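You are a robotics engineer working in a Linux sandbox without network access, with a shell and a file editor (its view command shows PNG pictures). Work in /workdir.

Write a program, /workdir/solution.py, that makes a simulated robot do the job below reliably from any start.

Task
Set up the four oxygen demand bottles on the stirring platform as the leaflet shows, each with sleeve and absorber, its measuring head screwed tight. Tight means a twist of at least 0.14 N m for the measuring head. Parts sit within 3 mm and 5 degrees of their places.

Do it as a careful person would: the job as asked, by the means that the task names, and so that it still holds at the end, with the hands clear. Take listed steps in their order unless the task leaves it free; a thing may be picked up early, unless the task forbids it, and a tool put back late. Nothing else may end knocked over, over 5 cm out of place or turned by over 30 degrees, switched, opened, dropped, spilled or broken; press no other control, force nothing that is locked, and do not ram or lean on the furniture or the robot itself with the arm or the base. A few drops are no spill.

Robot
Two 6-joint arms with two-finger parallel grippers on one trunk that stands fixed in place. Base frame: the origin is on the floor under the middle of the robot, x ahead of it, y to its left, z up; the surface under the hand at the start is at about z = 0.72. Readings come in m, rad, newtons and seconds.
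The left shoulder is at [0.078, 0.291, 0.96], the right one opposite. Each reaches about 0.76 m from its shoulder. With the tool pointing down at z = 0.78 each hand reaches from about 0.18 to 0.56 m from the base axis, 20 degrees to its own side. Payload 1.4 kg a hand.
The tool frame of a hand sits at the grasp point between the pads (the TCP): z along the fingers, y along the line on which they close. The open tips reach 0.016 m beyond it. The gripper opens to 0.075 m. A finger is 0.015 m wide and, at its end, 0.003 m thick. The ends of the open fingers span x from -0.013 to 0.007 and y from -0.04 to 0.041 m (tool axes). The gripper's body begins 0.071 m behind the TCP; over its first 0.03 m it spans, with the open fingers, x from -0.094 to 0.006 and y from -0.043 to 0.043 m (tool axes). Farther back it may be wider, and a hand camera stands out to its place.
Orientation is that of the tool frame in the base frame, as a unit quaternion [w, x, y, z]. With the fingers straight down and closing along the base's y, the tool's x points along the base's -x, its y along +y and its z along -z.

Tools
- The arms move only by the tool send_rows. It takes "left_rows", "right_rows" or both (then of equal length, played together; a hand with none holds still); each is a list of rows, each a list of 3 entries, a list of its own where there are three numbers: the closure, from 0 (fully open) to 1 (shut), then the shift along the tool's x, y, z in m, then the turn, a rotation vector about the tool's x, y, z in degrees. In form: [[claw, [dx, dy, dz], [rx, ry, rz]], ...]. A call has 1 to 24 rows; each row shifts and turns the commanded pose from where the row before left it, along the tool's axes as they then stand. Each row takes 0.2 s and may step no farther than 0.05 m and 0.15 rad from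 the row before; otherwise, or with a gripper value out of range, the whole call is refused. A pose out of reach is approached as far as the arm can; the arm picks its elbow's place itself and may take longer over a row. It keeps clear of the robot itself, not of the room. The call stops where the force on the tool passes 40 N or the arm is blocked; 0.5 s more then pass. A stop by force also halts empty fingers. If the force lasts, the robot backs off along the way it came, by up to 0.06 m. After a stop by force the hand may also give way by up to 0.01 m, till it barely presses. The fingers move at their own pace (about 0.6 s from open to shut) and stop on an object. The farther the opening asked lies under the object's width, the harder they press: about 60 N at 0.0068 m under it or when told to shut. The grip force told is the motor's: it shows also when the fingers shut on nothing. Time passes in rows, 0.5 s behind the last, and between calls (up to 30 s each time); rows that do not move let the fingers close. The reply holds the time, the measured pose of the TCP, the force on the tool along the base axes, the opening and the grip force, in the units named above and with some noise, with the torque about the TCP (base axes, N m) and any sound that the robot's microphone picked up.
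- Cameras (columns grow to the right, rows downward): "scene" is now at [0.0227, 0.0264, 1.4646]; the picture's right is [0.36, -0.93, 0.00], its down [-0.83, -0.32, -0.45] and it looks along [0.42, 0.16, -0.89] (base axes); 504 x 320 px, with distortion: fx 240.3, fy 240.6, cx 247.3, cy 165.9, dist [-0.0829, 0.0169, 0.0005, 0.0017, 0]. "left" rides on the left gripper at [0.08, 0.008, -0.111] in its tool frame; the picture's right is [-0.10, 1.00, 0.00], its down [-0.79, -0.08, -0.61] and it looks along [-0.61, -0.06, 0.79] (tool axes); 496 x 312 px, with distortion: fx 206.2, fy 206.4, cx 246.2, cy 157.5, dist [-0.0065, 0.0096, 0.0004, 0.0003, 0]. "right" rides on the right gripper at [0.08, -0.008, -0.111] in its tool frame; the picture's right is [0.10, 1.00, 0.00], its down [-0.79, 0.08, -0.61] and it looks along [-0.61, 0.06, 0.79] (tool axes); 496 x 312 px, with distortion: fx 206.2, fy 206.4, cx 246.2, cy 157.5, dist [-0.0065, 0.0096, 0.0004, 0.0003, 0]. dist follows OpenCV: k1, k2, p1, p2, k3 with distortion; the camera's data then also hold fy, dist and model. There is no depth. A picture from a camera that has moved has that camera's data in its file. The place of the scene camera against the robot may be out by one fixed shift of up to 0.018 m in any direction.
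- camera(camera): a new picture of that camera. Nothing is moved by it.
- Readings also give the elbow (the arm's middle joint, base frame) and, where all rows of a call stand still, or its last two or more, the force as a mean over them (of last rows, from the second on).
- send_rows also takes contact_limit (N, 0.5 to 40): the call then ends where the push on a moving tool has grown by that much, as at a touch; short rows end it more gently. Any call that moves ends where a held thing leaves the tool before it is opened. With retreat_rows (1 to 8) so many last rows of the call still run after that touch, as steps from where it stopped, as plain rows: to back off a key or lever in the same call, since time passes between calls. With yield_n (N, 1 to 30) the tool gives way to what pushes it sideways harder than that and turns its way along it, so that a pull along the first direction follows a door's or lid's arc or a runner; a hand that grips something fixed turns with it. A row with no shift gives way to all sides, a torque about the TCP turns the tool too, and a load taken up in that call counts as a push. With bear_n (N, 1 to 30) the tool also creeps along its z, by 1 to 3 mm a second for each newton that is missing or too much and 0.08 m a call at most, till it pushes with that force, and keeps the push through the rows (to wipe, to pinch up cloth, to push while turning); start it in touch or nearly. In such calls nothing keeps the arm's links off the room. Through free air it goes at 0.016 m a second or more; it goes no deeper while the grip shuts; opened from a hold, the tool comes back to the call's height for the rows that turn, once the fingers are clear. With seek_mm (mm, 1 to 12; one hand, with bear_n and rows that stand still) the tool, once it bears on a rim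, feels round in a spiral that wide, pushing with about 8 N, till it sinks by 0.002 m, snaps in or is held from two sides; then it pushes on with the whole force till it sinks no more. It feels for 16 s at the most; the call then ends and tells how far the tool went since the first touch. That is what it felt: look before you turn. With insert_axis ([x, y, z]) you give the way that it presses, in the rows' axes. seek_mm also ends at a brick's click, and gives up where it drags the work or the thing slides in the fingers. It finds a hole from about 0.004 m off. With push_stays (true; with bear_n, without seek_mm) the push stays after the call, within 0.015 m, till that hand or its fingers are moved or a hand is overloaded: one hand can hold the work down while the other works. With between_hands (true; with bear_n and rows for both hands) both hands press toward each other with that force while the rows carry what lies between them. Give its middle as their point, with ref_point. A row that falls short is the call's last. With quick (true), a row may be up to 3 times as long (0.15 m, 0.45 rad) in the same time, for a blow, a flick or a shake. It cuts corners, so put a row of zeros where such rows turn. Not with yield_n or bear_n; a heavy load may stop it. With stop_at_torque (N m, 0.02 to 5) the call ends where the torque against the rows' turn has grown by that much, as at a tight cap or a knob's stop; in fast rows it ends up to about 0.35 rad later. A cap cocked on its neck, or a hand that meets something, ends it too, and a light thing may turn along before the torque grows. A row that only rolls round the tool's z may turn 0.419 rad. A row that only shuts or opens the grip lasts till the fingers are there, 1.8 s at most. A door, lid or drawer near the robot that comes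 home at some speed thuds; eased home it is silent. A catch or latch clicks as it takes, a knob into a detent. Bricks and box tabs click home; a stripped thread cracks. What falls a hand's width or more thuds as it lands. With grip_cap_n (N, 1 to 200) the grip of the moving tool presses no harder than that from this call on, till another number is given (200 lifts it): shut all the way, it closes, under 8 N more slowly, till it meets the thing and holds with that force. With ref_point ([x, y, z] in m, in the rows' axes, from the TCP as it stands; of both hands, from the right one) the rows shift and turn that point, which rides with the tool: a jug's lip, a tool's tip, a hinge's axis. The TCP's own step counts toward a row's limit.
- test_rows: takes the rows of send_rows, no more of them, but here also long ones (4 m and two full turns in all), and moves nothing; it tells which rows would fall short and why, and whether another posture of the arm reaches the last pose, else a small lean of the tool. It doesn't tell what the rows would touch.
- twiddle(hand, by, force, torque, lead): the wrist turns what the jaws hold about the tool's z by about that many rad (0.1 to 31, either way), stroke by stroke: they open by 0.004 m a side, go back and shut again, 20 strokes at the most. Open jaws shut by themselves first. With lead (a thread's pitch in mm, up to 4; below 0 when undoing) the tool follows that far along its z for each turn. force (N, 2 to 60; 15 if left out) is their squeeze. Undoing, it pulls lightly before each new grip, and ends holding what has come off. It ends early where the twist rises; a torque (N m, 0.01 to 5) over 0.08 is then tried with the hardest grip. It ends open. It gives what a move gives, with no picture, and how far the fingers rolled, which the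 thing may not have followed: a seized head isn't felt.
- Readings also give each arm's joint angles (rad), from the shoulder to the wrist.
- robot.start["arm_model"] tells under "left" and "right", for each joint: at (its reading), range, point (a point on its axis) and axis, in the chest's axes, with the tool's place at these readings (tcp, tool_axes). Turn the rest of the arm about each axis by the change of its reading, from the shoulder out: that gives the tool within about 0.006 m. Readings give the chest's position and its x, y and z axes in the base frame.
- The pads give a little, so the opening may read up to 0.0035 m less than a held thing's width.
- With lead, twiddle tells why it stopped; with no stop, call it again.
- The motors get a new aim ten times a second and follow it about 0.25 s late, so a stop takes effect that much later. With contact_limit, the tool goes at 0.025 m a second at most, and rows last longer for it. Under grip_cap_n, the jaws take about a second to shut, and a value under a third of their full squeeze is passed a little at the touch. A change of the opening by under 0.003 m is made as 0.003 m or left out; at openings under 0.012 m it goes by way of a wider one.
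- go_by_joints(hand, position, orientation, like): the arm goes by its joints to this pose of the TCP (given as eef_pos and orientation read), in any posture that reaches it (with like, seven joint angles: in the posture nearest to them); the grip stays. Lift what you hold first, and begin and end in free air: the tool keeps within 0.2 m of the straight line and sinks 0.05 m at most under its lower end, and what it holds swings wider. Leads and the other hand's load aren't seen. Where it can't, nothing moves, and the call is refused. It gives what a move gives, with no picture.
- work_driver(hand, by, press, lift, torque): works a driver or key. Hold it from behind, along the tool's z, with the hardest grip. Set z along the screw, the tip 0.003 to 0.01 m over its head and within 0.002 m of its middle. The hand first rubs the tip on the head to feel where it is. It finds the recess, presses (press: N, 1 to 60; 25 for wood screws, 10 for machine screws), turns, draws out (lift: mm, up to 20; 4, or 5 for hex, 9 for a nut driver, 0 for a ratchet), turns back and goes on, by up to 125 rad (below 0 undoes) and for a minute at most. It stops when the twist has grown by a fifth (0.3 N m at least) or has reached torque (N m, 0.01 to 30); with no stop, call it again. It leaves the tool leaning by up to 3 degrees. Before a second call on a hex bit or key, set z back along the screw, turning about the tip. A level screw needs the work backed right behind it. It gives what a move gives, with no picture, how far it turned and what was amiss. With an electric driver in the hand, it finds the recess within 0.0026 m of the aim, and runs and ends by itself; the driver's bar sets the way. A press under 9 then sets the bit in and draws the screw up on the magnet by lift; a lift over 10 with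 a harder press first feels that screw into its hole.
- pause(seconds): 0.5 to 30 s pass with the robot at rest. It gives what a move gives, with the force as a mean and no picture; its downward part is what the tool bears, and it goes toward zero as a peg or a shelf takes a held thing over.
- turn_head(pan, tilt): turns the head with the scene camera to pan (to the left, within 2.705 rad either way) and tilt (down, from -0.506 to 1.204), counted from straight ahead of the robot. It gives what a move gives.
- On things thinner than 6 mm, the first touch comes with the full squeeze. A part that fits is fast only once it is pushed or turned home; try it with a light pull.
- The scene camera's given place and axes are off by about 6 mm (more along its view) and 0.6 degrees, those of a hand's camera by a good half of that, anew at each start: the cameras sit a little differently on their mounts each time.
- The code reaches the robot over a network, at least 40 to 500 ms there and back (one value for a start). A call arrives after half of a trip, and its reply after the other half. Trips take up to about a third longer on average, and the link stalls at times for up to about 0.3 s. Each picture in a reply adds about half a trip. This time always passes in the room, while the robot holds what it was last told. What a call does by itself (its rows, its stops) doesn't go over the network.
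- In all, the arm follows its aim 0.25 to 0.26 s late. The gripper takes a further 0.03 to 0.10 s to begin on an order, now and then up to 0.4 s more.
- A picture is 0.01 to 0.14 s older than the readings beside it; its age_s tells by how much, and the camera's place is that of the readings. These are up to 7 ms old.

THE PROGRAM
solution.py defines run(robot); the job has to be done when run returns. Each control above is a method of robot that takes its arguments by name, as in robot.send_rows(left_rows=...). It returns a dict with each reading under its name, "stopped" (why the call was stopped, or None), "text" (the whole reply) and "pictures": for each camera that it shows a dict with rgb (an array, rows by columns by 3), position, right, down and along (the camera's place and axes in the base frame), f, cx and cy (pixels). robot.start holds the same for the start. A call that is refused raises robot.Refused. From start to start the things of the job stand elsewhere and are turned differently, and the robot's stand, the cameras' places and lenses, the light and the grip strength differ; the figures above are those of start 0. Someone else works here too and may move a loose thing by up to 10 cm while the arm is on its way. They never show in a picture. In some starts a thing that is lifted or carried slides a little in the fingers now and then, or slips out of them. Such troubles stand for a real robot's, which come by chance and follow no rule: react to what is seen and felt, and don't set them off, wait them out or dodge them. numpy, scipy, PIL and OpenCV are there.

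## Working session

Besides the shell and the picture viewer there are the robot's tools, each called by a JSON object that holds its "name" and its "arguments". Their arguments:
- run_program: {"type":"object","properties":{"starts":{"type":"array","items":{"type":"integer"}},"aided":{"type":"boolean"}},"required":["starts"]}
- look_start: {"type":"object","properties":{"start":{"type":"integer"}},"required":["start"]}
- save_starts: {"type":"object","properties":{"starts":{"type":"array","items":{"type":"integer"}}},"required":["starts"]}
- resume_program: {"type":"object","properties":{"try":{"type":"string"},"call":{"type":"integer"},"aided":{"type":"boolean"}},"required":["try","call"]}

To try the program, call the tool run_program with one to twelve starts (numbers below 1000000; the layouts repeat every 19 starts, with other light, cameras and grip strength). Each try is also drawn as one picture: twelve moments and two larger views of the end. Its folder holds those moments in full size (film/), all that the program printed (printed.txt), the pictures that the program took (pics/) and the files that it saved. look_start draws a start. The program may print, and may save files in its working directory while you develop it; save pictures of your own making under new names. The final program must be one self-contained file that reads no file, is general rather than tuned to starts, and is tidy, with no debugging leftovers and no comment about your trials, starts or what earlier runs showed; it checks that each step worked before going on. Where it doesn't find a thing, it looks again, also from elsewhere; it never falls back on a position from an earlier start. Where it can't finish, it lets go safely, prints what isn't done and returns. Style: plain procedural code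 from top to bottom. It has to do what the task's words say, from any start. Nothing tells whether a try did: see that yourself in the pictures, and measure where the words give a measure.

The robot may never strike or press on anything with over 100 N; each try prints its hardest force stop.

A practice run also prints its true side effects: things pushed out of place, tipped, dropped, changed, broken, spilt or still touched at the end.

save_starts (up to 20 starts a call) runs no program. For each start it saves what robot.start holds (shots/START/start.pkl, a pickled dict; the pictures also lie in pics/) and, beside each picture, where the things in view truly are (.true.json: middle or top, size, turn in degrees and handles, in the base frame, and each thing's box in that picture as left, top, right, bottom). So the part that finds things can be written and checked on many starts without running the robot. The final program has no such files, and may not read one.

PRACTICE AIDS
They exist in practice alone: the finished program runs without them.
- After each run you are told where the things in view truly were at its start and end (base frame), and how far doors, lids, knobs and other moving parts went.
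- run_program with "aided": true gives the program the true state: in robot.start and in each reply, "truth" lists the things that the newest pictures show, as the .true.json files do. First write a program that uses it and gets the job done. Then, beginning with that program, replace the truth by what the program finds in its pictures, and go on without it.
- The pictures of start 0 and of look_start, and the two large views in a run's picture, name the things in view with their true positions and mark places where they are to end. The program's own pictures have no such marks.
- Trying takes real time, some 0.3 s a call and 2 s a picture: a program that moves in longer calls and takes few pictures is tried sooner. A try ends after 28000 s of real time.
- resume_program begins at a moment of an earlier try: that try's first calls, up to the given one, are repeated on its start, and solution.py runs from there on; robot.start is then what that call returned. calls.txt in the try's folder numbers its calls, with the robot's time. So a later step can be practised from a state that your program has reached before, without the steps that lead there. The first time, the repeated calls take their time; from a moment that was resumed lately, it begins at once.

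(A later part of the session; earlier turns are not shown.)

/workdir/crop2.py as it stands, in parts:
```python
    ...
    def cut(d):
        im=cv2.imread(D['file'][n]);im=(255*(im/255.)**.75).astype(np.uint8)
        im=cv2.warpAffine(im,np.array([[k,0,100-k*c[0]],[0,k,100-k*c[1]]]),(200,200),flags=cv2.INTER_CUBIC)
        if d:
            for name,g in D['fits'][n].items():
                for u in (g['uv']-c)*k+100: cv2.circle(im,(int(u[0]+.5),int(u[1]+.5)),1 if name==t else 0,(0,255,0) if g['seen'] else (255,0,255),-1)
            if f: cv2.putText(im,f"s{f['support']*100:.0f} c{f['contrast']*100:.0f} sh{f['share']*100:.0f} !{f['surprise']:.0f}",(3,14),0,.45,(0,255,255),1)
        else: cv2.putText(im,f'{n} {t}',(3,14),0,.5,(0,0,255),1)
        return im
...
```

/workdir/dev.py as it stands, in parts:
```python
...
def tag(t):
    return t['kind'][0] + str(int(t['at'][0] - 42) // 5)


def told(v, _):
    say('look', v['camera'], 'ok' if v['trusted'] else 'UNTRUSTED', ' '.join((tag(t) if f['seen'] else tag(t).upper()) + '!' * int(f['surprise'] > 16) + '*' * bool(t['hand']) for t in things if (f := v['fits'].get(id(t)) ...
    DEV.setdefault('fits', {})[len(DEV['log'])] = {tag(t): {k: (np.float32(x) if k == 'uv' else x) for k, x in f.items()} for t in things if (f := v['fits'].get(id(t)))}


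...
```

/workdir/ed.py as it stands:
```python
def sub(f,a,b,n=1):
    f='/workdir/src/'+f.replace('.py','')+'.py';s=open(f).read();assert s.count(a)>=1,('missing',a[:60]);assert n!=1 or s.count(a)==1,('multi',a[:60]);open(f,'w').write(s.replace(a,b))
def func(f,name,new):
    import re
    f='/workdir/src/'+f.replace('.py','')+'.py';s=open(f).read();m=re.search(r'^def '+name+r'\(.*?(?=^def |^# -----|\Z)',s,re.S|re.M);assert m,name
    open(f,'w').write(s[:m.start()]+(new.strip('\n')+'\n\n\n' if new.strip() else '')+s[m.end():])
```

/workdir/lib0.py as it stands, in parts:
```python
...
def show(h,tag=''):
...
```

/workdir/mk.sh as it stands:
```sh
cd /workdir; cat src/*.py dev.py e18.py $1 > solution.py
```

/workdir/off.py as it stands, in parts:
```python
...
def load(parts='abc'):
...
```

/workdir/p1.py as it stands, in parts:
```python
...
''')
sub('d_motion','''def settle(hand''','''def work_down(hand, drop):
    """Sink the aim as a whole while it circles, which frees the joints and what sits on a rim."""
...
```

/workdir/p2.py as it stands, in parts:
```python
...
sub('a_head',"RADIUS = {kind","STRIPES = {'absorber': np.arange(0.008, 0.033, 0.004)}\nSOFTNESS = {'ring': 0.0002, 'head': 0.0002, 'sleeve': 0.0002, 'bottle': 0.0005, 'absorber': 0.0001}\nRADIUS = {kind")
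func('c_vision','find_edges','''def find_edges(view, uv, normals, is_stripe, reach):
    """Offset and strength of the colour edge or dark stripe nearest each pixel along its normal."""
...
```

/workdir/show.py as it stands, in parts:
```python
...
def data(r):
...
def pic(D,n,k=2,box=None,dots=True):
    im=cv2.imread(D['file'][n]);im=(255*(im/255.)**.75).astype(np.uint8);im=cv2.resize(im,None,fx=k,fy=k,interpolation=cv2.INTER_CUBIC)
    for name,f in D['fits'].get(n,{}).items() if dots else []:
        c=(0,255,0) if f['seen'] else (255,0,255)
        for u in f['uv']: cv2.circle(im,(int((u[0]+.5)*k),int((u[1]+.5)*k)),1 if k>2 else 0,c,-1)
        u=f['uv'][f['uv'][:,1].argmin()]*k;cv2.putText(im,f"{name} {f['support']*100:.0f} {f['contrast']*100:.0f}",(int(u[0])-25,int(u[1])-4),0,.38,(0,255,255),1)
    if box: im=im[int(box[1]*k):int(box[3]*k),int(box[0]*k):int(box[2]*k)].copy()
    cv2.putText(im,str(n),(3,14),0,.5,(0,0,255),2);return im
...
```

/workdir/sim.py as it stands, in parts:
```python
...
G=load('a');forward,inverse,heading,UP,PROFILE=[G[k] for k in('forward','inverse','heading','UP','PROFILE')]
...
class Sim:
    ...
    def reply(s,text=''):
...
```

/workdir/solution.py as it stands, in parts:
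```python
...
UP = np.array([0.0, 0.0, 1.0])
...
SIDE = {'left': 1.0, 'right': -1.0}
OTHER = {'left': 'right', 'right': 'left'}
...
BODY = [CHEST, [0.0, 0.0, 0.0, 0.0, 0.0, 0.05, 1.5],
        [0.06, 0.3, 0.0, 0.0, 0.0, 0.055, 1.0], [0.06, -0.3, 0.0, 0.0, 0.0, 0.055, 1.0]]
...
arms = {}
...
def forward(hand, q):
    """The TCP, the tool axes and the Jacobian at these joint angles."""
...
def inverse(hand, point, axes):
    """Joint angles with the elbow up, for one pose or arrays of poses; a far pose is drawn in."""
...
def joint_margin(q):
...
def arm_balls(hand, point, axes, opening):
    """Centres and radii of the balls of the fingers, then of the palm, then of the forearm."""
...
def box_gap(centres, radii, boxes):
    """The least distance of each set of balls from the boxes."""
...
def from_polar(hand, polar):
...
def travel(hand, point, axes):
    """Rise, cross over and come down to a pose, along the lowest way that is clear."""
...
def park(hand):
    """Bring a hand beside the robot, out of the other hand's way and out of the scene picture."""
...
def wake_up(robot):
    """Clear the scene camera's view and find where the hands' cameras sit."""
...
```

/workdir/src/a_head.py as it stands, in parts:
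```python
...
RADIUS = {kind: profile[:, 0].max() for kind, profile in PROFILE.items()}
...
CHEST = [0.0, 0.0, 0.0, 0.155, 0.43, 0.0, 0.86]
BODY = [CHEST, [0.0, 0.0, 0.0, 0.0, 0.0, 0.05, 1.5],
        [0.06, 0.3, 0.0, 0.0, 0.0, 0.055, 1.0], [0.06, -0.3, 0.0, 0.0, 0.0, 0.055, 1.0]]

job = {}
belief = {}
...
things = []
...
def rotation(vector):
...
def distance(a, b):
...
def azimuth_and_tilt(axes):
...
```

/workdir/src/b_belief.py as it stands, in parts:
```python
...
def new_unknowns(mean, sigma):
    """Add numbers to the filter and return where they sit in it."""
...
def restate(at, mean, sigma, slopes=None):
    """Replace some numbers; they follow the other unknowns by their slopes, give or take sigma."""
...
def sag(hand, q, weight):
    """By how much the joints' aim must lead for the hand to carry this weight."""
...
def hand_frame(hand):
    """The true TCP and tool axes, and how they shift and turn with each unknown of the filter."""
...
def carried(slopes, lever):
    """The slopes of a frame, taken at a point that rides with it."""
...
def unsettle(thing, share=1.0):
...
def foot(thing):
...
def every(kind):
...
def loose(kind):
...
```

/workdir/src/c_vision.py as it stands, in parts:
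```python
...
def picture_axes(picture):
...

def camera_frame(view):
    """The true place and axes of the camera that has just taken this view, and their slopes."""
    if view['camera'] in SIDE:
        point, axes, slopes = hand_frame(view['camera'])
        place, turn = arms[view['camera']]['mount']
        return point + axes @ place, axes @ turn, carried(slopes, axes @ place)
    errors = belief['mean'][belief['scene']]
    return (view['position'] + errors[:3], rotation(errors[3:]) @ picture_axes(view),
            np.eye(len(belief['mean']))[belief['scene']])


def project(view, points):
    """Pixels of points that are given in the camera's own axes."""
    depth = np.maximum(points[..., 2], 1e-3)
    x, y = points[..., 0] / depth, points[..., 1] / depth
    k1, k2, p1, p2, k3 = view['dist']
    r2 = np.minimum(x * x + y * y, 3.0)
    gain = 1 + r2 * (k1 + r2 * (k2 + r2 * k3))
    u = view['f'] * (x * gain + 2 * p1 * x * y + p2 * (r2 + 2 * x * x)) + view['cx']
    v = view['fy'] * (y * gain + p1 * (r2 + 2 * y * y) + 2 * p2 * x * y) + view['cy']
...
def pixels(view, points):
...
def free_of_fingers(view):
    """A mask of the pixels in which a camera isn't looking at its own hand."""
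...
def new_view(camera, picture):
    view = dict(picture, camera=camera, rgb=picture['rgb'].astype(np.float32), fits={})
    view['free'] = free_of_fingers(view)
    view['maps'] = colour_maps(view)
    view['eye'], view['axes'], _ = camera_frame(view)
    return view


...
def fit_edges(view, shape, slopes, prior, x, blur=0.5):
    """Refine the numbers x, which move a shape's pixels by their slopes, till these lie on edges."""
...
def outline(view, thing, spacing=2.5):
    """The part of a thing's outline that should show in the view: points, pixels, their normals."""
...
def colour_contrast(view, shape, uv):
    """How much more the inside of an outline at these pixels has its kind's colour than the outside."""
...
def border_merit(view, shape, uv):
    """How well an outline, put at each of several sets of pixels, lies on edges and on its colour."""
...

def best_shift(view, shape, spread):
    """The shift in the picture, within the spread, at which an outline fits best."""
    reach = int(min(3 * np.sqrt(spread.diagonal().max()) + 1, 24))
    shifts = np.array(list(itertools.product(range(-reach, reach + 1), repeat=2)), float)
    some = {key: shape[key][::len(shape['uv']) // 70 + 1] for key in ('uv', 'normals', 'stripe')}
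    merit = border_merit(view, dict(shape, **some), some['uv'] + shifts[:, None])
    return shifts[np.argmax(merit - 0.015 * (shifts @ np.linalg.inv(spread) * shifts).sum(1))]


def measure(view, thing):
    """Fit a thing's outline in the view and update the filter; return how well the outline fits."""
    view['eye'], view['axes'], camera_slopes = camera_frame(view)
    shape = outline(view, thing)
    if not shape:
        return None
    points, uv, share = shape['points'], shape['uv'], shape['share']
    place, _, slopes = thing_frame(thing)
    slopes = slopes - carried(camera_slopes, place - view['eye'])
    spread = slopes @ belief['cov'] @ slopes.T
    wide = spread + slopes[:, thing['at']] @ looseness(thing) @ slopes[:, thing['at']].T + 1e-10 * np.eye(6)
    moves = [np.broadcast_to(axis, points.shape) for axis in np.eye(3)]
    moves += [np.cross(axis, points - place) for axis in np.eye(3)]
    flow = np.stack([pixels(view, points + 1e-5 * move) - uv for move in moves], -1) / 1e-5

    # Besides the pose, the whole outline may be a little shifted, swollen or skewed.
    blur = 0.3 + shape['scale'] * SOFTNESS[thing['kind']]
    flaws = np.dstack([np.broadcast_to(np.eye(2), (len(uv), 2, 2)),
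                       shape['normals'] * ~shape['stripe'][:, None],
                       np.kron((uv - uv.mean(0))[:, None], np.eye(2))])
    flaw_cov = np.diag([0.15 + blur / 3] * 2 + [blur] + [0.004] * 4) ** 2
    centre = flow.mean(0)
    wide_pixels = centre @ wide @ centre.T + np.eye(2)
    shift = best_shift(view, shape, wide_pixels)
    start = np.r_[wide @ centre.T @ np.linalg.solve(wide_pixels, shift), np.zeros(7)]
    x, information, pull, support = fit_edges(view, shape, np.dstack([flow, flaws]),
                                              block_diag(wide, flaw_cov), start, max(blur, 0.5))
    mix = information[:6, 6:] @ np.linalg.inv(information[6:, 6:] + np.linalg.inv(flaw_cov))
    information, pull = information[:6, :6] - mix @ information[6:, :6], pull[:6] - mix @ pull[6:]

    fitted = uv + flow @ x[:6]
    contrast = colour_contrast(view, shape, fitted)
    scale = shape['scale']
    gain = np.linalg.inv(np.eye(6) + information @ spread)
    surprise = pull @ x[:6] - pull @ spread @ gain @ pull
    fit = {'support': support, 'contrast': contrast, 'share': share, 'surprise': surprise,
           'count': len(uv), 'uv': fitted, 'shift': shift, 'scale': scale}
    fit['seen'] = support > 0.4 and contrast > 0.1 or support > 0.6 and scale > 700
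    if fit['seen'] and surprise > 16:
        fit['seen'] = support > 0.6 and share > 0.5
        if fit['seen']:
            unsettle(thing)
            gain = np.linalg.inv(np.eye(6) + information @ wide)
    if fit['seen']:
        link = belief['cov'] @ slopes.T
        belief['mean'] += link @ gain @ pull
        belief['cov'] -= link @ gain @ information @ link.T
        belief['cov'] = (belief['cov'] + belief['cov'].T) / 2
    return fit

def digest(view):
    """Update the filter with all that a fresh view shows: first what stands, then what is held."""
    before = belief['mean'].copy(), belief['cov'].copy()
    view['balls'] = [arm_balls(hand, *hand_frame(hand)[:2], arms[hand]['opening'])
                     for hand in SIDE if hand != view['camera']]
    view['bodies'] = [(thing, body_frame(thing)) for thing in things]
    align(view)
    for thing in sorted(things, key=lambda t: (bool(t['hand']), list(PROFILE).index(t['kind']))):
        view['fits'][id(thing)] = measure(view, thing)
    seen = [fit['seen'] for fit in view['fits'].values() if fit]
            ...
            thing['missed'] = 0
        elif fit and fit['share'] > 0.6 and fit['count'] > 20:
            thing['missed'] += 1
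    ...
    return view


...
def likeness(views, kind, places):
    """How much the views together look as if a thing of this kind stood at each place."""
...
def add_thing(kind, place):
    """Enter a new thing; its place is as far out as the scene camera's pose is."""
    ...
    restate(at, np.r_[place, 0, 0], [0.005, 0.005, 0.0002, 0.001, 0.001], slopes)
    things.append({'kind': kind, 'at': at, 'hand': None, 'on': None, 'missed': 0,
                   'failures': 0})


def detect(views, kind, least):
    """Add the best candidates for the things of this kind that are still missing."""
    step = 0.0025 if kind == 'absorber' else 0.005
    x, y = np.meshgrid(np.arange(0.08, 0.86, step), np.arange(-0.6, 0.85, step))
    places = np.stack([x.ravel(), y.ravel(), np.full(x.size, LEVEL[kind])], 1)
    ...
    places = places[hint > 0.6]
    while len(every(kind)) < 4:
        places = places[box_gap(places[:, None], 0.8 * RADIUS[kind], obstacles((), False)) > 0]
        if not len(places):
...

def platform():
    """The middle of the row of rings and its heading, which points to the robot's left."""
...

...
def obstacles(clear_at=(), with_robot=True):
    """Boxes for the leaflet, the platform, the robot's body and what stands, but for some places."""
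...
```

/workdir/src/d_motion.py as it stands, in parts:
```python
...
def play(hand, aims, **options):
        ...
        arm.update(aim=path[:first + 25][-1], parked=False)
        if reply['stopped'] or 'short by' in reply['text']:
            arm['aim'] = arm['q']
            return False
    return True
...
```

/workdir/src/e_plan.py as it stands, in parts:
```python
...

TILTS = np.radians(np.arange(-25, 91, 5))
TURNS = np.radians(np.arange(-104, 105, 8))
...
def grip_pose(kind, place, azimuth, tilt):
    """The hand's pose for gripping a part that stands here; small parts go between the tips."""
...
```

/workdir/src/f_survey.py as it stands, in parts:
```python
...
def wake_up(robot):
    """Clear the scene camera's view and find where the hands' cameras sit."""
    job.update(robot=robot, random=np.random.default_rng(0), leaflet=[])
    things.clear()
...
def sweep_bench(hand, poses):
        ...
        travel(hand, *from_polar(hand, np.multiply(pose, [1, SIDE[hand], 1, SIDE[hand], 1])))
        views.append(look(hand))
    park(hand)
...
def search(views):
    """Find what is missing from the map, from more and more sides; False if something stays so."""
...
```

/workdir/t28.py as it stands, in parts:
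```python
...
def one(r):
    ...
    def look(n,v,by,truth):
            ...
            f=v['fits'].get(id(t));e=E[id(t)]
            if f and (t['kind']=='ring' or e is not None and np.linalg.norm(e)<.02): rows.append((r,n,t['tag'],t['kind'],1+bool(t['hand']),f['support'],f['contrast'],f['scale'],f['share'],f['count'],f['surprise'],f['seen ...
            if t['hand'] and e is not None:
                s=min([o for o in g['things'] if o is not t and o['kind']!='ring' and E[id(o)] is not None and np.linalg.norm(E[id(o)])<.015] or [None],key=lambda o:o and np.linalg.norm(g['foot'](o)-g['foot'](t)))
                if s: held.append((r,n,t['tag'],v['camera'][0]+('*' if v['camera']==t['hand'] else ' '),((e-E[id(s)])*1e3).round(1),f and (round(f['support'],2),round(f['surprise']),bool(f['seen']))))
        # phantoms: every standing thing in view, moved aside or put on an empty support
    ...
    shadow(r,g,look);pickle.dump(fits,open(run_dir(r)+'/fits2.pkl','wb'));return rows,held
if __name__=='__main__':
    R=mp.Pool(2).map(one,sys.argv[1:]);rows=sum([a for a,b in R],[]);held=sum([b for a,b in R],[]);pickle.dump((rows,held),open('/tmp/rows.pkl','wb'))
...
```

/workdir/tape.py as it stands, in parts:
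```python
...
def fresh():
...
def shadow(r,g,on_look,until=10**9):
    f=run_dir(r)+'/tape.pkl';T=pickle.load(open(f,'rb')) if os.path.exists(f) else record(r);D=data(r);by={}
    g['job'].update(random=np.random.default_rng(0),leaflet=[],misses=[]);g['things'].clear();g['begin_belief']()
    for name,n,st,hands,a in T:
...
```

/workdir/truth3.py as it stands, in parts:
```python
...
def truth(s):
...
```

View /workdir/v/x.png

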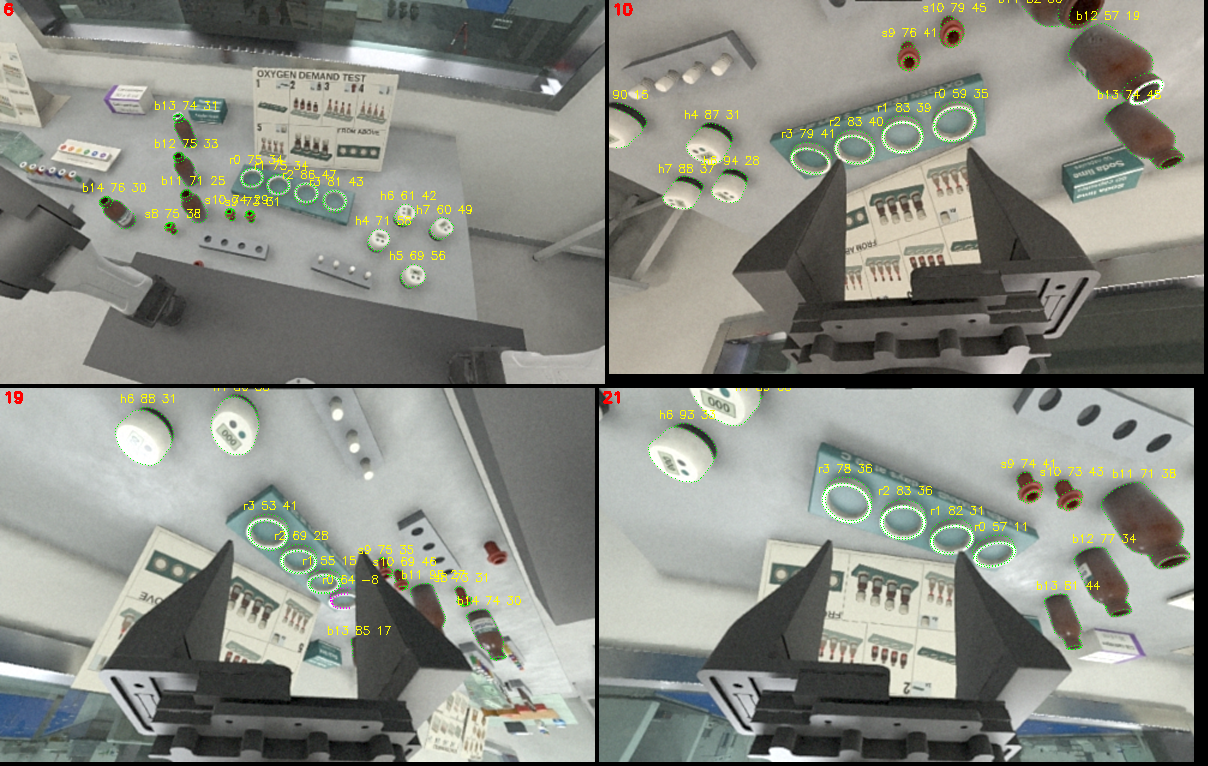

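```bash
cd /workdir; cat > e20.py <<'E'


def dev_main(robot):
    robot = robot.robot
    wake_up(robot)
    rng = np.random.default_rng(1)
    out = []
    for hand in SIDE:
        park(OTHER[hand])
        travel(hand, *from_polar(hand, (0.33, 0, 0.98, 0, 0.2)))
        n = 0
        while n < (600 if hand == 'left' else 200):
            polar = np.array([rng.uniform(0.08, 0.42), rng.uniform(-1.5, 1.0) * SIDE[hand], rng.uniform(0.765, 0.92), rng.uniform(-1.8, 1.8), rng.uniform(-0.45, 1.3)])
            point, axes = from_polar(hand, polar)
            gap = box_gap(*arm_balls(hand, point, axes, 0.05), BODY)
            if joint_margin(inverse(hand, point, axes)) < 0.03 or not -0.005 < gap < 0.06 or point[0] < 0.17:
                continue
            n += 1
            safe = polar + [0.12, 0, 0.1, 0, 0]
            path = [forward(hand, arms[hand]['aim'])[:2], from_polar(hand, safe), (point + UP * 0.05, axes), (point, axes)]
            rows = [[0.3, ((e - s) @ a).tolist(), Rotation.from_matrix(a.T @ b).as_rotvec(degrees=True).tolist()] for (s, a), (e, b) in zip(path, path[1:])]
            try:
                text = robot.test_rows(**{hand + '_rows': rows})['text']
            except robot.Refused as e:
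                text = 'REFUSED ' + str(e)
            out.append((hand, polar, text))
    pickle.dump(out, open('out.pkl', 'wb'))
E
sh mk.sh e20.py; python3 -c "import ast;ast.parse(open('solution.py').read())"
```

```text
(no output)
```

{"name": "run_program", "arguments": {"starts": [3]}}

```text
start 3: the program ran to its end; ended at 154 s after 808 calls; force stops 0; side effects: none; picture: runs/025_start3/film.png
truly, at the start (base frame, m): stirring platform middle [0.521, 0.054, 0.741], turned -91.0 degrees; oxygen demand bottle middle [0.694, 0.385, 0.782], turned -129.0 degrees; rubber sleeve middle [0.363, 0.016, 0.743], turned -117.0 degrees; absorber capsule middle [0.4, -0.059, 0.752], turned -109.0 degrees; oxygen demand bottle middle [0.476, 0.333, 0.782], turned 84.0 degrees; rubber sleeve middle [0.545, 0.458, 0.743], turned -144.0 degrees; absorber capsule middle [0.386, -0.099, 0.752], turned -109.0 degrees; oxygen demand bottle middle [0.46, 0.432, 0.782], turned 119.0 degrees; rubber sleeve middle [0.422, 0.01, 0.743], turned 90.0 degrees; absorber capsule middle [0.372, -0.138, 0.752], turned -109.0 degrees; oxygen demand bottle middle [0.66, 0.127, 0.782], turned 75.0 degrees; rubber sleeve middle [0.298, -0.102, 0.743], turned 77.0 degrees; absorber capsule middle [0.359, -0.178, 0.752], turned -109.0 degrees; measuring head middle [0.396, -0.297, 0.747], turned 153.0 degrees; measuring head middle [0.542, -0.209, 0.747], turned 75.0 degrees; measuring head middle [0.716, -0.278, 0.747], turned 68.0 degrees
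truly, at the end (base frame, m): stirring platform middle [0.521, 0.054, 0.741], turned -91.0 degrees; oxygen demand bottle middle [0.694, 0.385, 0.782], turned -129.0 degrees; rubber sleeve middle [0.363, 0.016, 0.743], turned -117.0 degrees; absorber capsule middle [0.4, -0.059, 0.752], turned -109.0 degrees; oxygen demand bottle middle [0.476, 0.333, 0.782], turned 84.0 degrees; rubber sleeve middle [0.545, 0.458, 0.743], turned -144.0 degrees; absorber capsule middle [0.386, -0.099, 0.752], turned -109.0 degrees; oxygen demand bottle middle [0.46, 0.432, 0.782], turned 119.0 degrees; rubber sleeve middle [0.422, 0.01, 0.743], turned 90.0 degrees; absorber capsule middle [0.372, -0.138, 0.752], turned -109.0 degrees; oxygen demand bottle middle [0.66, 0.127, 0.782], turned 75.0 degrees; rubber sleeve middle [0.298, -0.102, 0.743], turned 77.0 degrees; absorber capsule middle [0.359, -0.178, 0.752], turned -109.0 degrees; measuring head middle [0.396, -0.297, 0.747], turned 153.0 degrees; measuring head middle [0.598, -0.383, 0.747], turned 13.0 degrees; measuring head middle [0.542, -0.209, 0.747], turned 75.0 degrees
calls 0 cpu 4
```

```bash
cd /workdir; cat > t29.py <<'E'
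from tape import *
import re,collections
g=fresh();o=pickle.load(open('runs/025_start3/out.pkl','rb'))
print(collections.Counter(re.sub(r'[-\d.]+','#',t)[:150] for h,p,t in o).most_common(6))
rows=[]
for h,p,t in o:
    pt,ax=g['from_polar'](h,p);c,r=g['arm_balls'](h,pt,ax,.05);bad='body' in t
    gaps=[g['box_gap'](c,r,[b]) for b in g['BODY']];rows.append((bad,min(gaps),np.argmin(gaps),gaps[0],min(gaps[2:]),*np.degrees(g['inverse'](h,pt,ax))))
rows=np.array(rows)
for lo in np.arange(-.005,.06,.01):
    m=(rows[:,1]>=lo)&(rows[:,1]<lo+.01);print(round(lo,3),[(int(rows[m&(rows[:,2]==k),0].sum()),int((m&(rows[:,2]==k)).sum())) for k in range(4)])
E
python3 t29.py
```

```text
[('every row is in reach', 554), ("left hand would fall short: row # (row #: the arm would meet the robot's body; short by # m and # rad; no clear posture reaches the last pose from her", 78), ('left hand would fall short: row #, # (row #: joint # at its end (# is at the shoulder); short by # m and # rad; another posture of the arm reaches the', 34), ('left hand would fall short: row # (row #: joint # at its end (# is at the shoulder); short by # m and # rad; another posture of the arm reaches the la', 34), ("right hand would fall short: row # (row #: the arm would meet the robot's body; short by # m and # rad; no clear posture reaches the last pose from he", 26), ("left hand would fall short: row #, # (row #: the arm would meet the robot's body; short by # m and # rad; no clear posture reaches the last pose from ", 23)]
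-0.005 [(58, 82), (0, 2), (5, 7), (3, 6)]
0.005 [(43, 90), (0, 2), (5, 10), (2, 4)]
0.015 [(22, 104), (0, 1), (2, 16), (2, 5)]
0.025 [(1, 118), (0, 3), (0, 11), (0, 3)]
0.035 [(0, 120), (0, 4), (0, 13), (0, 6)]
0.045 [(0, 128), (0, 0), (0, 12), (0, 1)]
0.055 [(0, 47), (0, 2), (0, 3), (0, 0)]
```

```bash
cd /workdir; cat t25.py; python3 - <<'E'
from tape import *
g=fresh();o=pickle.load(open('runs/025_start3/out.pkl','rb'))
X=[]
for h,p,t in o:
    if 'joint' in t: continue
    pt,ax=g['from_polar'](h,p);c,r=g['arm_balls'](h,pt,ax,.05);G=np.array([g['box_gap'](c[:,None],r[:,None]*0,[b])-r for b in g['BODY']])
    X.append(('body' in t,G))
bad=np.array([x[0] for x in X]);G=np.array([x[1] for x in X])
groups={'tips':[0,1,2,3,4,14,15,16,17,18],'mid':list(range(5,10))+list(range(19,24)),'root':list(range(10,14))+list(range(24,28)),'palm':range(28,40),'motor':range(40,47),'cam':range(47,52),'arm':range(52,57)}
for b,name in((slice(0,1),'chest'),(slice(2,4),'shoulder')):
  for k,i in groups.items():
    v=G[:,b][:,:,list(i)].min((1,2));own=v<=G.min((1,2))+1e-9
    print(name,k,own.sum(),'bad up to',np.sort(v[own&bad])[-3:].round(3),'good down to',np.sort(v[~bad])[:3].round(3))
E
```

```text
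# planner on all layouts, true map
from sim import *
import off
def world(n):
    g=load('abcde');s=Sim(n);g['job'].update(leaflet=[],random=np.random.default_rng(0));g['begin_belief']();g['take_readings'](s.start)
    for h in s.arm: g['arms'][h]['mount']=s.arm[h]['mount']
    g['job']['overview']=v=g['new_view']('scene',pickle.load(open(f'shots/{n}/start.pkl','rb'))['pictures']['scene'])
    for o in s.objs: g['add_thing'](o['kind'],o['p'])
    g['job']['leaflet']=g['find_leaflet'](v);return g,s
ex={}
for n in map(int,sys.argv[1:]):
    g,s=world(n);globals().update({k:v for k,v in g.items() if k[0]!='_' and k!='s'});t0=time.time();D=np.degrees
    b=job['leaflet'][0];ex[n]={'leaflet':[*(np.array(b[:2])-heading(b[2]-np.pi/2)[:2]*.1),b[2]]}
    out=['shut:'+''.join(t['kind'][0] for t in things if t['kind'] in('sleeve','head','absorber') and shut_in(t))]
    for kind in FIT:
        o=[]
        while vacant(kind):
            p,sup,c=next_carry(kind);o.append(f"{c['hand'][0]}{D(c['tilt']):.0f}:{c['cost']:.1f}" if c['direct'] else f"R{c['least']:.1f}")
            belief['mean'][p['at'][:3]]=foot(sup)+UP*FIT[kind]['rest'];p['on']=sup
            if kind=='head':
                a=plan_strokes(p);belief['mean'][p['at'][2]]-=.008;b=plan_tightening(p)
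                o[-1]+=f"[{a[0][0]}{D(a[1]):.0f} {D(a[2]-a[3]):.0f} "+(f"{b[0][0]}{D(b[1]):.0f}]" if b else 'NONE]')
        out.append(' '.join(o))
    print(n,' | '.join(out),round(time.time()-t0))
if len(ex)==19: json.dump(ex,open('extra.json','w'))
chest tips 183 bad up to [0.018 0.019 0.019] good down to [0.001 0.003 0.006]
chest mid 94 bad up to [0.015 0.016 0.019] good down to [0.009 0.01  0.015]
chest root 88 bad up to [0.02  0.021 0.026] good down to [0.004 0.01  0.014]
chest palm 12 bad up to [0.014 0.015 0.017] good down to [0.004 0.006 0.021]
chest motor 4 bad up to [] good down to [0.018 0.03  0.032]
chest cam 211 bad up to [0.016 0.017 0.019] good down to [-0.003 -0.001 -0.001]
chest arm 5 bad up to [] good down to [0.019 0.041 0.046]
shoulder tips 0 bad up to [] good down to [0.033 0.038 0.04 ]
shoulder mid 1 bad up to [0.019] good down to [0.025 0.029 0.034]
shoulder root 6 bad up to [0.01  0.013 0.02 ] good down to [0.021 0.025 0.026]
shoulder palm 5 bad up to [0.008 0.01  0.019] good down to [0.018 0.02  0.02 ]
shoulder motor 0 bad up to [] good down to [0.023 0.023 0.032]
shoulder cam 79 bad up to [0.006 0.006 0.019] good down to [-0.002 -0.001 -0.001]
shoulder arm 2 bad up to [] good down to [0.046 0.047 0.047]
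```

```bash
cd /workdir; python3 - <<'E'
from ed import *
sub('a_head','''BODY = [CHEST, [0.0, 0.0, 0.0, 0.0, 0.0, 0.05, 1.5],
        [0.06, 0.3, 0.0, 0.0, 0.0, 0.055, 1.0], [0.06, -0.3, 0.0, 0.0, 0.0, 0.055, 1.0]]''','''BODY = [[0.0, 0.0, 0.0, 0.155, 0.43, 0.02, 0.88], [0.0, 0.0, 0.0, 0.0, 0.0, 0.07, 1.5],
        [0.06, 0.3, 0.0, 0.0, 0.0, 0.075, 1.02], [0.06, -0.3, 0.0, 0.0, 0.0, 0.075, 1.02]]''')
E
(python3 t25.py 0 1 2 3 4 5 6 7 8 9 > /tmp/a.txt &  python3 t25.py 10 11 12 13 14 15 16 17 18 > /tmp/b.txt; wait); cat /tmp/a.txt /tmp/b.txt | sed 's/\[[^]]*NONE\]/[N]/g; s/\[[lr][^]]*\]//g; s/:0\.[0-9]//g'
```

```text
0 shut: | l40 l30 l35 l50 | l40 l35 l30 l25 | l30 l30 l35 l40 | l30 l35 r55:1.9 r45 9
1 shut: | l30 l35 l40 l20 | l25 l10 l25 l25 | l20 l20 r50 r35 | l30[N] l40[N] r50 r35 10
2 shut: | l45 l45 l60 l75:3.8 | r35 l45 l45 l40 | l40 l40 r50 r35 | l45 l55:2.1 r50 r40 7
3 shut: | l45 l45 l35 l30 | l40 l30 l30 l25 | l35 l35 l35 r25 | l40 r45 r40 r30 10
4 shut: | l30 l30 l35 l-5:1.1 | r25 l55:2.4 l20 r50 | l30 l30 l30 l30 | r40 r25 r35 r35 12
5 shut: | l25 l35 l35 l50 | r35 l30 l40 l20 | l20 l20 r45 l25 | l35 l25 r45 r35 10
6 shut: | l35 l25 l50 l55 | r30 l30 r50 l30 | l20 l30 l35 r30 | l45 r50 r40 r35 10
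7 shut: | l20 l35 l40 l50:1.1 | l25 l30 l35:1.1 l25 | l20 l25 l25 r30 | l45 l30 r45 r35 11
8 shut: | l25 l25 l35 l40 | l20 r35 l20 R1000.0 | l25 l20 r35 r25 | l35 r45 r35 r35 11
9 shut: | l65 l50 l45 l40 | r40 r55 l45 l40 | l40 l45 r45 r40 | l40 l50:1.1 r50 r55:1.5 8
10 shut: | l30 l30 l25 l35 | r60:1.8 r25 l55 l10 | l30 l30 l30 l35 | l35 r35 r25 r35:1.4 12
11 shut: | l35 l30 l25 l25 | r45 r25 l30 l50 | l30 l30 l30 l35 | l45 r40 r35 r35 9
12 shut: | l25 l50 l30 l20 | l25 l30 l30 l25 | l20 l20 r50 r35 | l45[N] l20 r50 r40 9
13 shut: | l25 l40 l35 l20 | r25 l25 l15 l-20:2.7 | l25 l15 r30 r25 | l30 r45 r35 r35 12
14 shut: | l30 l35 l35 l10 | r30 l25 r55 l10 | l15 l20 r40 r30 | l25 l20 r40 r35 12
15 shut: | l65 l35 l30 l35 | r30 l30 l30 l20 | l30 l30 l35 r30 | l35 r45 r40:1.0 r30 11
16 shut: | l35 l30 l40 l40 | r25 l30 l25 l25 | l25 r35 r30 r25 | l40 r50 r30 r15 11
17 shut: | l25 l30 l30 l0 | r55:2.2 r25 l30 l25 | l20 l25 r30 r25 | l50:2.0 r40 r35 r30 12
18 shut: | l25 l30 l-5:1.4 l-10:1.1 | r55:1.0 r60:1.3 l25 l-10:2.8 | l25 l30 l30 l30 | l60:3.1 l40 l25 r55:2.0 10
```

```bash
cd /workdir; python3 - <<'E'
from tape import *
g=fresh();globals().update({k:v for k,v in g.items() if k[0]!='_'})
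p=np.array([.188,.319,.72]);T=np.radians(np.arange(-60,1,5));A=np.radians(np.arange(-60,61,15))
pt,ax=grip_pose('sleeve',p,A,T[:,None]);c,r=arm_balls('left',pt,ax,.045);c2,_=arm_balls('left',pt+UP*.05,ax,.045)
m=np.minimum(joint_margin(inverse('left',pt,ax)),joint_margin(inverse('left',pt+UP*.05,ax)))
for i,t in enumerate(T): print(round(np.degrees(t)),[f"{min(box_gap(c[i,j],r,BODY[:1]),1)*1e3:.0f}/{min(box_gap(c[i,j],r,BODY[2:]),box_gap(c2[i,j],r,BODY[2:]))*1e3:.0f}/{np.degrees(m[i,j]):.0f}" for j in range(len(A))])
E
```

```text
-60 ['-13/27/18', '-10/30/14', '-6/34/10', '-1/39/7', '5/45/6', '-1/46/6', '-6/40/7', '-10/34/10', '-13/30/13']
-55 ['-13/27/22', '-11/30/17', '-7/34/13', '-1/39/11', '5/45/10', '-1/46/10', '-7/40/11', '-11/34/13', '-13/30/17']
-50 ['-14/27/25', '-11/29/20', '-7/33/17', '-2/38/15', '4/45/13', '-2/45/13', '-7/39/14', '-11/34/17', '-14/30/20']
-45 ['-14/27/28', '-11/29/24', '-7/33/20', '-2/38/18', '4/44/17', '-2/45/17', '-7/39/18', '-11/34/20', '-14/30/23']
-40 ['-14/27/27', '-11/29/27', '-7/33/24', '-2/38/22', '4/44/21', '-2/45/20', '-7/39/21', '-11/34/23', '-14/29/26']
-35 ['-14/27/24', '-11/29/29', '-7/33/27', '-2/38/25', '4/39/24', '-2/39/24', '-7/39/25', '-11/34/27', '-14/29/29']
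-30 ['-15/26/20', '-11/29/25', '-7/28/28', '-2/27/28', '4/26/27', '-2/26/27', '-7/27/28', '-11/28/29', '-15/30/25']
-25 ['-17/24/16', '-11/24/21', '-7/19/24', '-2/15/27', '4/13/28', '-2/13/28', '-7/15/27', '-11/18/25', '-17/24/21']
-20 ['-18/22/13', '-11/19/17', '-7/11/20', '-1/4/22', '5/0/23', '-1/-0/23', '-7/3/22', '-11/10/20', '-18/18/17']
-15 ['-20/20/10', '-12/15/13', '-7/3/16', '-1/-6/18', '5/-12/19', '-1/-12/19', '-7/-7/18', '-12/2/16', '-20/14/14']
-10 ['-23/18/7', '-15/13/10', '-8/-3/12', '-2/-16/14', '5/-24/15', '-2/-24/15', '-8/-17/14', '-15/-4/12', '-23/11/10']
-5 ['-25/15/4', '-18/12/6', '-10/-7/8', '-3/-24/9', '2/-35/10', '-3/-35/10', '-10/-26/10', '-18/-9/8', '-25/10/6']
0 ['-28/12/1', '-22/12/3', '-14/-10/4', '-5/-30/5', '-5/-45/6', '-5/-46/6', '-14/-33/5', '-22/-13/4', '-28/9/3']
```

```bash
cd /workdir; python3 - <<'E'
from tape import *
import re
g=fresh();globals().update({k:v for k,v in g.items() if k[0]!='_'});o=pickle.load(open('runs/025_start3/out.pkl','rb'))
R=[]
for h,p,t in o:
    if 'joint' in t: continue
    pt,ax=from_polar(h,p);c,r=arm_balls(h,pt,ax,.0525);G=box_gap(c[:,None],r[:,None]*0,[CHEST])-r
    if G.argmin()%14<5 and G.argmin()<28 and G.min()<.022 and box_gap(c,r,BODY[2:])>.005:
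        m=re.search(r'short by ([\d.]+)',t);az,ti=azimuth_and_tilt(ax);R.append((round(G.min()*1e3),float(m[1])*1e3 if m else 0,round(np.degrees(az)),round(np.degrees(ti)),round(pt[0]*1e3),round(pt[1]*1e3),round(pt[2]*1e3)))
R.sort();print([r for r in R if not r[1]]);print([r for r in R if r[1] and r[0]>7])
E
```

```text
[(1, 0, -102, 14, 170, 176, 877), (3, 0, 100, 55, 177, -190, 874), (6, 0, 93, -11, 183, 340, 882), (8, 0, -77, -14, 183, 249, 883), (8, 0, -47, 5, 170, 85, 884), (9, 0, -112, -1, 187, -458, 853), (9, 0, -65, -2, 184, 355, 885), (10, 0, 109, -25, 187, 354, 882), (11, 0, -83, 47, 179, 114, 884), (12, 0, -132, 69, 195, -87, 875), (14, 0, 83, -1, 200, 339, 875), (16, 0, -82, 44, 196, 224, 883), (17, 0, -43, 35, 198, -72, 868), (17, 0, -4, -15, 181, -98, 773), (17, 0, 100, -11, 203, 366, 874), (17, 0, 105, 49, 202, 16, 878), (18, 0, -14, 43, 171, 47, 883), (18, 0, 69, 24, 208, 277, 863), (18, 0, 121, 11, 172, 462, 882), (19, 0, -72, 21, 211, 301, 856), (19, 0, -63, 6, 206, 213, 862), (19, 0, -38, -2, 199, 411, 858), (19, 0, 66, -21, 193, -372, 892), (20, 0, -48, 29, 193, 24, 882), (20, 0, 20, -20, 193, 335, 785), (20, 0, 22, 20, 187, 54, 877), (20, 0, 32, -10, 197, -68, 785), (21, 0, 85, -11, 204, -178, 885)]
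[(8, 11.0, -5, -17, 173, 102, 771), (8, 11.0, 31, -18, 185, 217, 819), (9, 6.0, -47, 30, 187, 433, 871), (9, 12.0, 22, -21, 183, -157, 766), (9, 15.0, 15, -4, 179, 172, 862), (10, 7.0, -2, -22, 174, 72, 794), (10, 17.0, -40, -19, 190, 334, 859), (11, 4.0, -100, 12, 197, 157, 870), (11, 14.0, 40, -24, 191, -330, 862), (11, 39.0, -8, -22, 178, 235, 835), (12, 4.0, -11, -24, 182, 142, 780), (14, 25.0, -55, -3, 201, 71, 848), (15, 30.0, -29, -9, 192, 394, 835), (17, 19.0, 115, 71, 205, -80, 851), (18, 4.0, -41, -23, 199, 343, 807), (18, 8.0, -108, 30, 210, -369, 849)]
```

```bash
cd /workdir; cat > p3.py <<'E'
from ed import *
sub('a_head','''BODY = [[0.0, 0.0, 0.0, 0.155, 0.43, 0.02, 0.88], [0.0, 0.0, 0.0, 0.0, 0.0, 0.07, 1.5],
        [0.06, 0.3, 0.0, 0.0, 0.0, 0.075, 1.02], [0.06, -0.3, 0.0, 0.0, 0.0, 0.075, 1.02]]''','''BODY = [[0.0, 0.0, 0.0, 0.155, 0.43, 0.015, 0.875], [0.0, 0.0, 0.0, 0.0, 0.0, 0.07, 1.5],
        [0.06, 0.3, 0.0, 0.0, 0.0, 0.075, 1.02], [0.06, -0.3, 0.0, 0.0, 0.0, 0.075, 1.02]]''')
sub('e_plan','np.arange(-25, 91, 5)','np.arange(-40, 91, 5)')
func('c_vision','best_shift','''def best_start(view, shape, flow, spread):
    """The change of pose, within the spread, at which an outline fits best."""
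    root = np.linalg.cholesky(spread)
    _, sizes, modes = np.linalg.svd((flow @ root).reshape(-1, 6) / np.sqrt(len(flow)), False)
    counts = np.minimum(3 * sizes[:3] + [1, 1, 0], [22, 22, 6]).astype(int)
    tried = np.array(list(itertools.product(*[range(-n, n + 1) for n in counts]))) / sizes[:3]
    tried = tried[(tried ** 2).sum(1) < 16]
    starts, some = tried @ modes[:3] @ root.T, slice(None, None, len(flow) // 70 + 1)
    merit = border_merit(view, dict(shape, normals=shape['normals'][some], stripe=shape['stripe'][some]),
                         shape['uv'][some] + np.einsum('nik,sk->sni', flow[some], starts))
    return starts[np.argmax(merit - 0.012 * (tried ** 2).sum(1))]


def fit_score(view, shape, uv, support):
    return support + np.clip(colour_contrast(view, shape, uv), 0, 0.2)
''')
s=open('src/c_vision.py').read()
a=s.index("    centre = flow.mean(0)\n");b=s.index("    x, information, pull, support = fit_edges(view, shape, np.dstack")
s=s[:a]+"    start = np.r_[best_start(view, shape, flow, wide), np.zeros(7)]\n"+s[b:]
a=s.index("    fitted = uv + flow @ x[:6]\n");b=s.index("    if fit['seen']:\n        link =")
s=s[:a]+'''    gain = np.linalg.inv(np.eye(6) + information @ spread)
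    surprise = pull @ x[:6] - pull @ spread @ gain @ pull
    fit = dict(shape, uv=uv + flow @ x[:6], surprise=surprise)
    fit['score'] = fit_score(view, shape, fit['uv'], support)
    fit['seen'] = fit['score'] > 0.62 and (surprise < 16 or fit['score'] > 0.7 and shape['share'] > 0.5)
    if fit['seen'] and surprise >= 16:
        unsettle(thing)
        gain = np.linalg.inv(np.eye(6) + information @ wide)
'''+s[b:]
open('src/c_vision.py','w').write(s)
sub('c_vision',"    points, uv, share = shape['points'], shape['uv'], shape['share']\n","    points, uv = shape['points'], shape['uv']\n")
sub('c_vision',"fit['count'] > 20","len(fit['uv']) > 20")
sub('c_vision','''    things.append({'kind': kind, 'at': at, 'hand': None, 'on': None, 'missed': 0,
                   'failures': 0})
''','''    things.append({'kind': kind, 'at': at, 'hand': None, 'on': None, 'missed': 0})
    return things[-1]


def forget(thing):
    """Strike a thing off the map, and whatever sits on it."""
    for other in [other for other in things if other['on'] is thing]:
        forget(other)
    things[:] = [other for other in things if other is not thing]


def confirmed(views, thing):
    """Whether most of the views that have a newly found thing in sight show its outline."""
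    scores = []
    for view in views:
        shape = outline(view, thing)
        if shape and shape['share'] > 0.5:
            shifts = np.broadcast_to(np.eye(2), (len(shape['uv']), 2, 2))
            shift, _, _, support = fit_edges(view, shape, shifts, 2 * np.eye(2), np.zeros(2))
            scores.append(fit_score(view, shape, shape['uv'] + shift, support))
    job.setdefault('scores', []).append((thing['kind'], foot(thing).copy(), scores))
    return np.median(scores or [0]) > 0.58
''')
func('f_survey','forget','')
s=open('src/c_vision.py').read()
a=s.index("    while len(every(kind)) < 4:\n");b=s.index("def platform()")
s=s[:a]+'''    for _ in range(20):
        places = places[box_gap(places[:, None], 0.8 * RADIUS[kind], obstacles((), False)) > 0]
        if len(every(kind)) == 4 or not len(places):
            return
        merit = likeness(views, kind, places)
        places, merit = places[merit > least / 2], merit[merit > least / 2]
        if kind == 'absorber':
            rivals = np.vstack([places] + [foot(thing) for thing in loose(kind)])
            in_row = np.abs(distance(places[:, None], rivals) - 0.042) < 0.003
            merit = (2 * merit + (in_row * np.r_[merit, [0.8] * len(loose(kind))]).max(1, initial=0)) / 3
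        if merit.max(initial=0) < least:
            return
        doubt = sum(0.1 * (distance(places, place) < 0.02) for place, _ in job['failed'])
        thing = add_thing(kind, places[np.argmax(merit - doubt)])
        near = distance(places, foot(thing)) < 2.2 * RADIUS[kind]
        moves = places[near] - foot(thing)
        shapes = [(view, outline(view, thing)) for view in views]
        borders = [border_merit(view, shape, pixels(view, shape['points'] + moves[:, None]))
                   for view, shape in shapes if shape]
        merit = merit[near] + 2 * sum(borders) / max(len(borders), 1)
        belief['mean'][thing['at'][:3]] += moves[merit.argmax()]
        if not confirmed(views, thing):
            places = places[~near | (distance(places, foot(thing)) > 0.03)]
            forget(thing)


'''+s[b:]
open('src/c_vision.py','w').write(s)
sub('f_survey',"leaflet=[])","leaflet=[], failed=[])")
sub('d_motion','''        if reply['stopped'] or 'short by' in reply['text']:
            arm['aim'] = arm['q']
            return False''','''        if reply['stopped'] or 'short by' in reply['text']:
            arm['aim'] = arm['q'] + sag(hand, arm['q'], arm['borne'] * (not reply['stopped']))
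            return False''')
E
python3 p3.py
python3 - <<'E'
import re
for f in ('tape.py','t25.py'):
    s=open('/workdir/'+f).read().replace("leaflet=[],misses=[]","leaflet=[],failed=[]").replace("update(leaflet=[],random","update(leaflet=[],failed=[],random");open('/workdir/'+f,'w').write(s)
s=open('/workdir/t28.py').read().replace("f['support'],f['contrast'],f['scale'],f['share'],f['count']","f['score'],0,f['scale'],f['share'],len(f['uv'])").replace("round(f['support'],2)","round(f['score'],2)");open('/workdir/t28.py','w').write(s)
s=open('/workdir/crop2.py').read().replace("""s{f['support']*100:.0f} c{f['contrast']*100:.0f}""","""s{f.get('score',0)*100:.0f}""");open('/workdir/crop2.py','w').write(s)
s=open('/workdir/show.py').read().replace("""{f['support']*100:.0f} {f['contrast']*100:.0f}""","""{f.get('score',0)*100:.0f}""");open('/workdir/show.py','w').write(s)
s=open('/workdir/dev.py').read().replace("for k, x in f.items()}","for k, x in f.items() if k not in ('points', 'normals', 'stripe')}");open('/workdir/dev.py','w').write(s)
E
cat > t30.py <<'E'
# detection on the recorded surveys
from tape import *
import multiprocessing as mp
def one(r):
    g=fresh();views=[];D=data(r);truth={}
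    def look(n,v,by,t):
        views.append(v)
        for x in t or []: truth[x['name'],round(x['centre'][0],2),round(x['centre'][1],2)]=x
    shadow(r,g,look,23);views=views[1:];g['job']['leaflet']=g['find_leaflet'](views[0]);out=[r]
    for vs_,kinds,least in((views,('head','sleeve','bottle','absorber'),.25),(views[:1],('ring','head','sleeve','bottle'),.35)):
        for k in kinds:
            for t in g['every'](k): g['forget'](t)
        g['job']['scores']=[]
        for v in vs_: v['bodies']=[b for b in v['bodies'] if any(b[0] is t for t in g['things'])]
        for k in kinds: g['detect'](vs_,k,least if k!='ring' else .3)
        real=lambda k,p:k=='ring' or any(k in x['name'].replace('oxygen demand ','') and np.hypot(*(p[:2]-x['centre'][:2]))<.02 for x in truth.values())
        out.append(' '.join((k[0] if real(k,p) else k[0].upper())+f"{np.median(s or [0])*100:.0f}" for k,p,s in g['job']['scores']))
    return '\n  '.join(out)
if __name__=='__main__': print('\n'.join(mp.Pool(2).map(one,sys.argv[1:])))
E
python3 t28.py 022 024_start3 024_start8; python3 t30.py 024_start3 024_start8
```

```text
ring missed 0 surprised 9 of 471 false 1 of 159
bottle missed 1 surprised 4 of 612 false 0 of 252
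sleeve missed 8 surprised 8 of 630 false 1 of 279
absorber missed 6 surprised 1 of 228 false 12 of 149
head missed 0 surprised 1 of 297 false 0 of 199
b held error rms [1.  1.5 0.7] max [2.4 4.4 2.5]
s held error rms [0.8 1.  0.6] max [2.2 1.9 2. ]
a held error rms [7.5 1.9 2.1] max [15.8  4.1  2.9]
024_start3
  H101 h95 h95 H48 H20 H49 h98 s99 s97 s96 b89 b84 b84 b90 a100 a99 a104 a100
  r79 r77 r81 r95 H108 h99 H103 H98 s89 S97 S85 s91 B92 B91 B88 B94
024_start8
  H57 h52 H0 H35 h91 h59 H48 H45 H30 H41 H45 H38 H38 H56 H60 H39 H54 H40 H30 H35 s90 s91 s88 s70 b89 b84 b90 b93 A50 A56 A52 A48 A57 A55 A51 A51 A69 A66 A55 A57 A73 A70
  r80 r81 r80 r79 H87 H98 H92 H59 s96 s92 s92 b89 b90 b89 B94
```

```bash
cd /workdir; cat > p4.py <<'E'
from ed import *
func('c_vision','camera_frame','''def camera_frame(view):
    """The true place and axes of the camera at a fresh or kept view, and their slopes."""
    if 'at' in view:
        errors = belief['mean'][view['at']]
        return (view['pose'][0] + errors[:3], rotation(errors[3:]) @ view['pose'][1],
                np.eye(len(belief['mean']))[view['at']])
    point, axes, slopes = hand_frame(view['camera'])
    place, turn = arms[view['camera']]['mount']
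    return point + axes @ place, axes @ turn, carried(slopes, axes @ place)


def keep(view):
    """Let the filter go on refining the pose from which a hand's picture was taken."""
    at = new_unknowns(np.zeros(6), np.zeros(6))
    eye, axes, slopes = camera_frame(view)
    restate(at, np.zeros(6), np.zeros(6), slopes)
    view.update(at=at, pose=(eye, axes))
    return view
''')
sub('c_vision',"    view['free'] = free_of_fingers(view)\n","    if camera == 'scene':\n        view.update(at=belief['scene'], pose=(view['position'], picture_axes(view)))\n    view['free'] = free_of_fingers(view)\n")
sub('c_vision',"    step = 0.0025 if kind == 'absorber' else 0.005\n","    for view in views:\n        view['eye'], view['axes'], _ = camera_frame(view)\n    step = 0.0025 if kind == 'absorber' else 0.005\n")
sub('f_survey',"views.append(look(hand))","views.append(keep(look(hand)))")
E
python3 p4.py; sed -i "s/        views.append(v)/        views.append(v if 'at' in v else g['keep'](v))/" t30.py; python3 t30.py 024_start3 024_start8
sed -i "s/    return t\['kind'\]\[0\] + str(int(t\['at'\]\[0\] - 42) \/\/ 5)/    if 'tag' not in t:\n        DEV['n'] = DEV.get('n', -1) + 1\n        t['tag'] = t['kind'][0] + str(DEV['n'])\n    return t['tag']/" dev.py
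```

```text
024_start3
  H104 h101 h101 h98 s100 s98 s88 s66 b92 b85 b84 b89 a102 a100 a100 a103
  r78 r86 r80 r97 h100 H110 h105 h99 s88 s90 s81 s96 b91 b90 b86 b93
024_start8
  H90 h95 h98 h94 s92 s92 s92 s72 b86 b85 b89 b95 a106 a101 a103 a102
  r80 r81 r81 r75 H90 h98 h88 h95 s94 s91 s92 b88 b88 b86 b94
```

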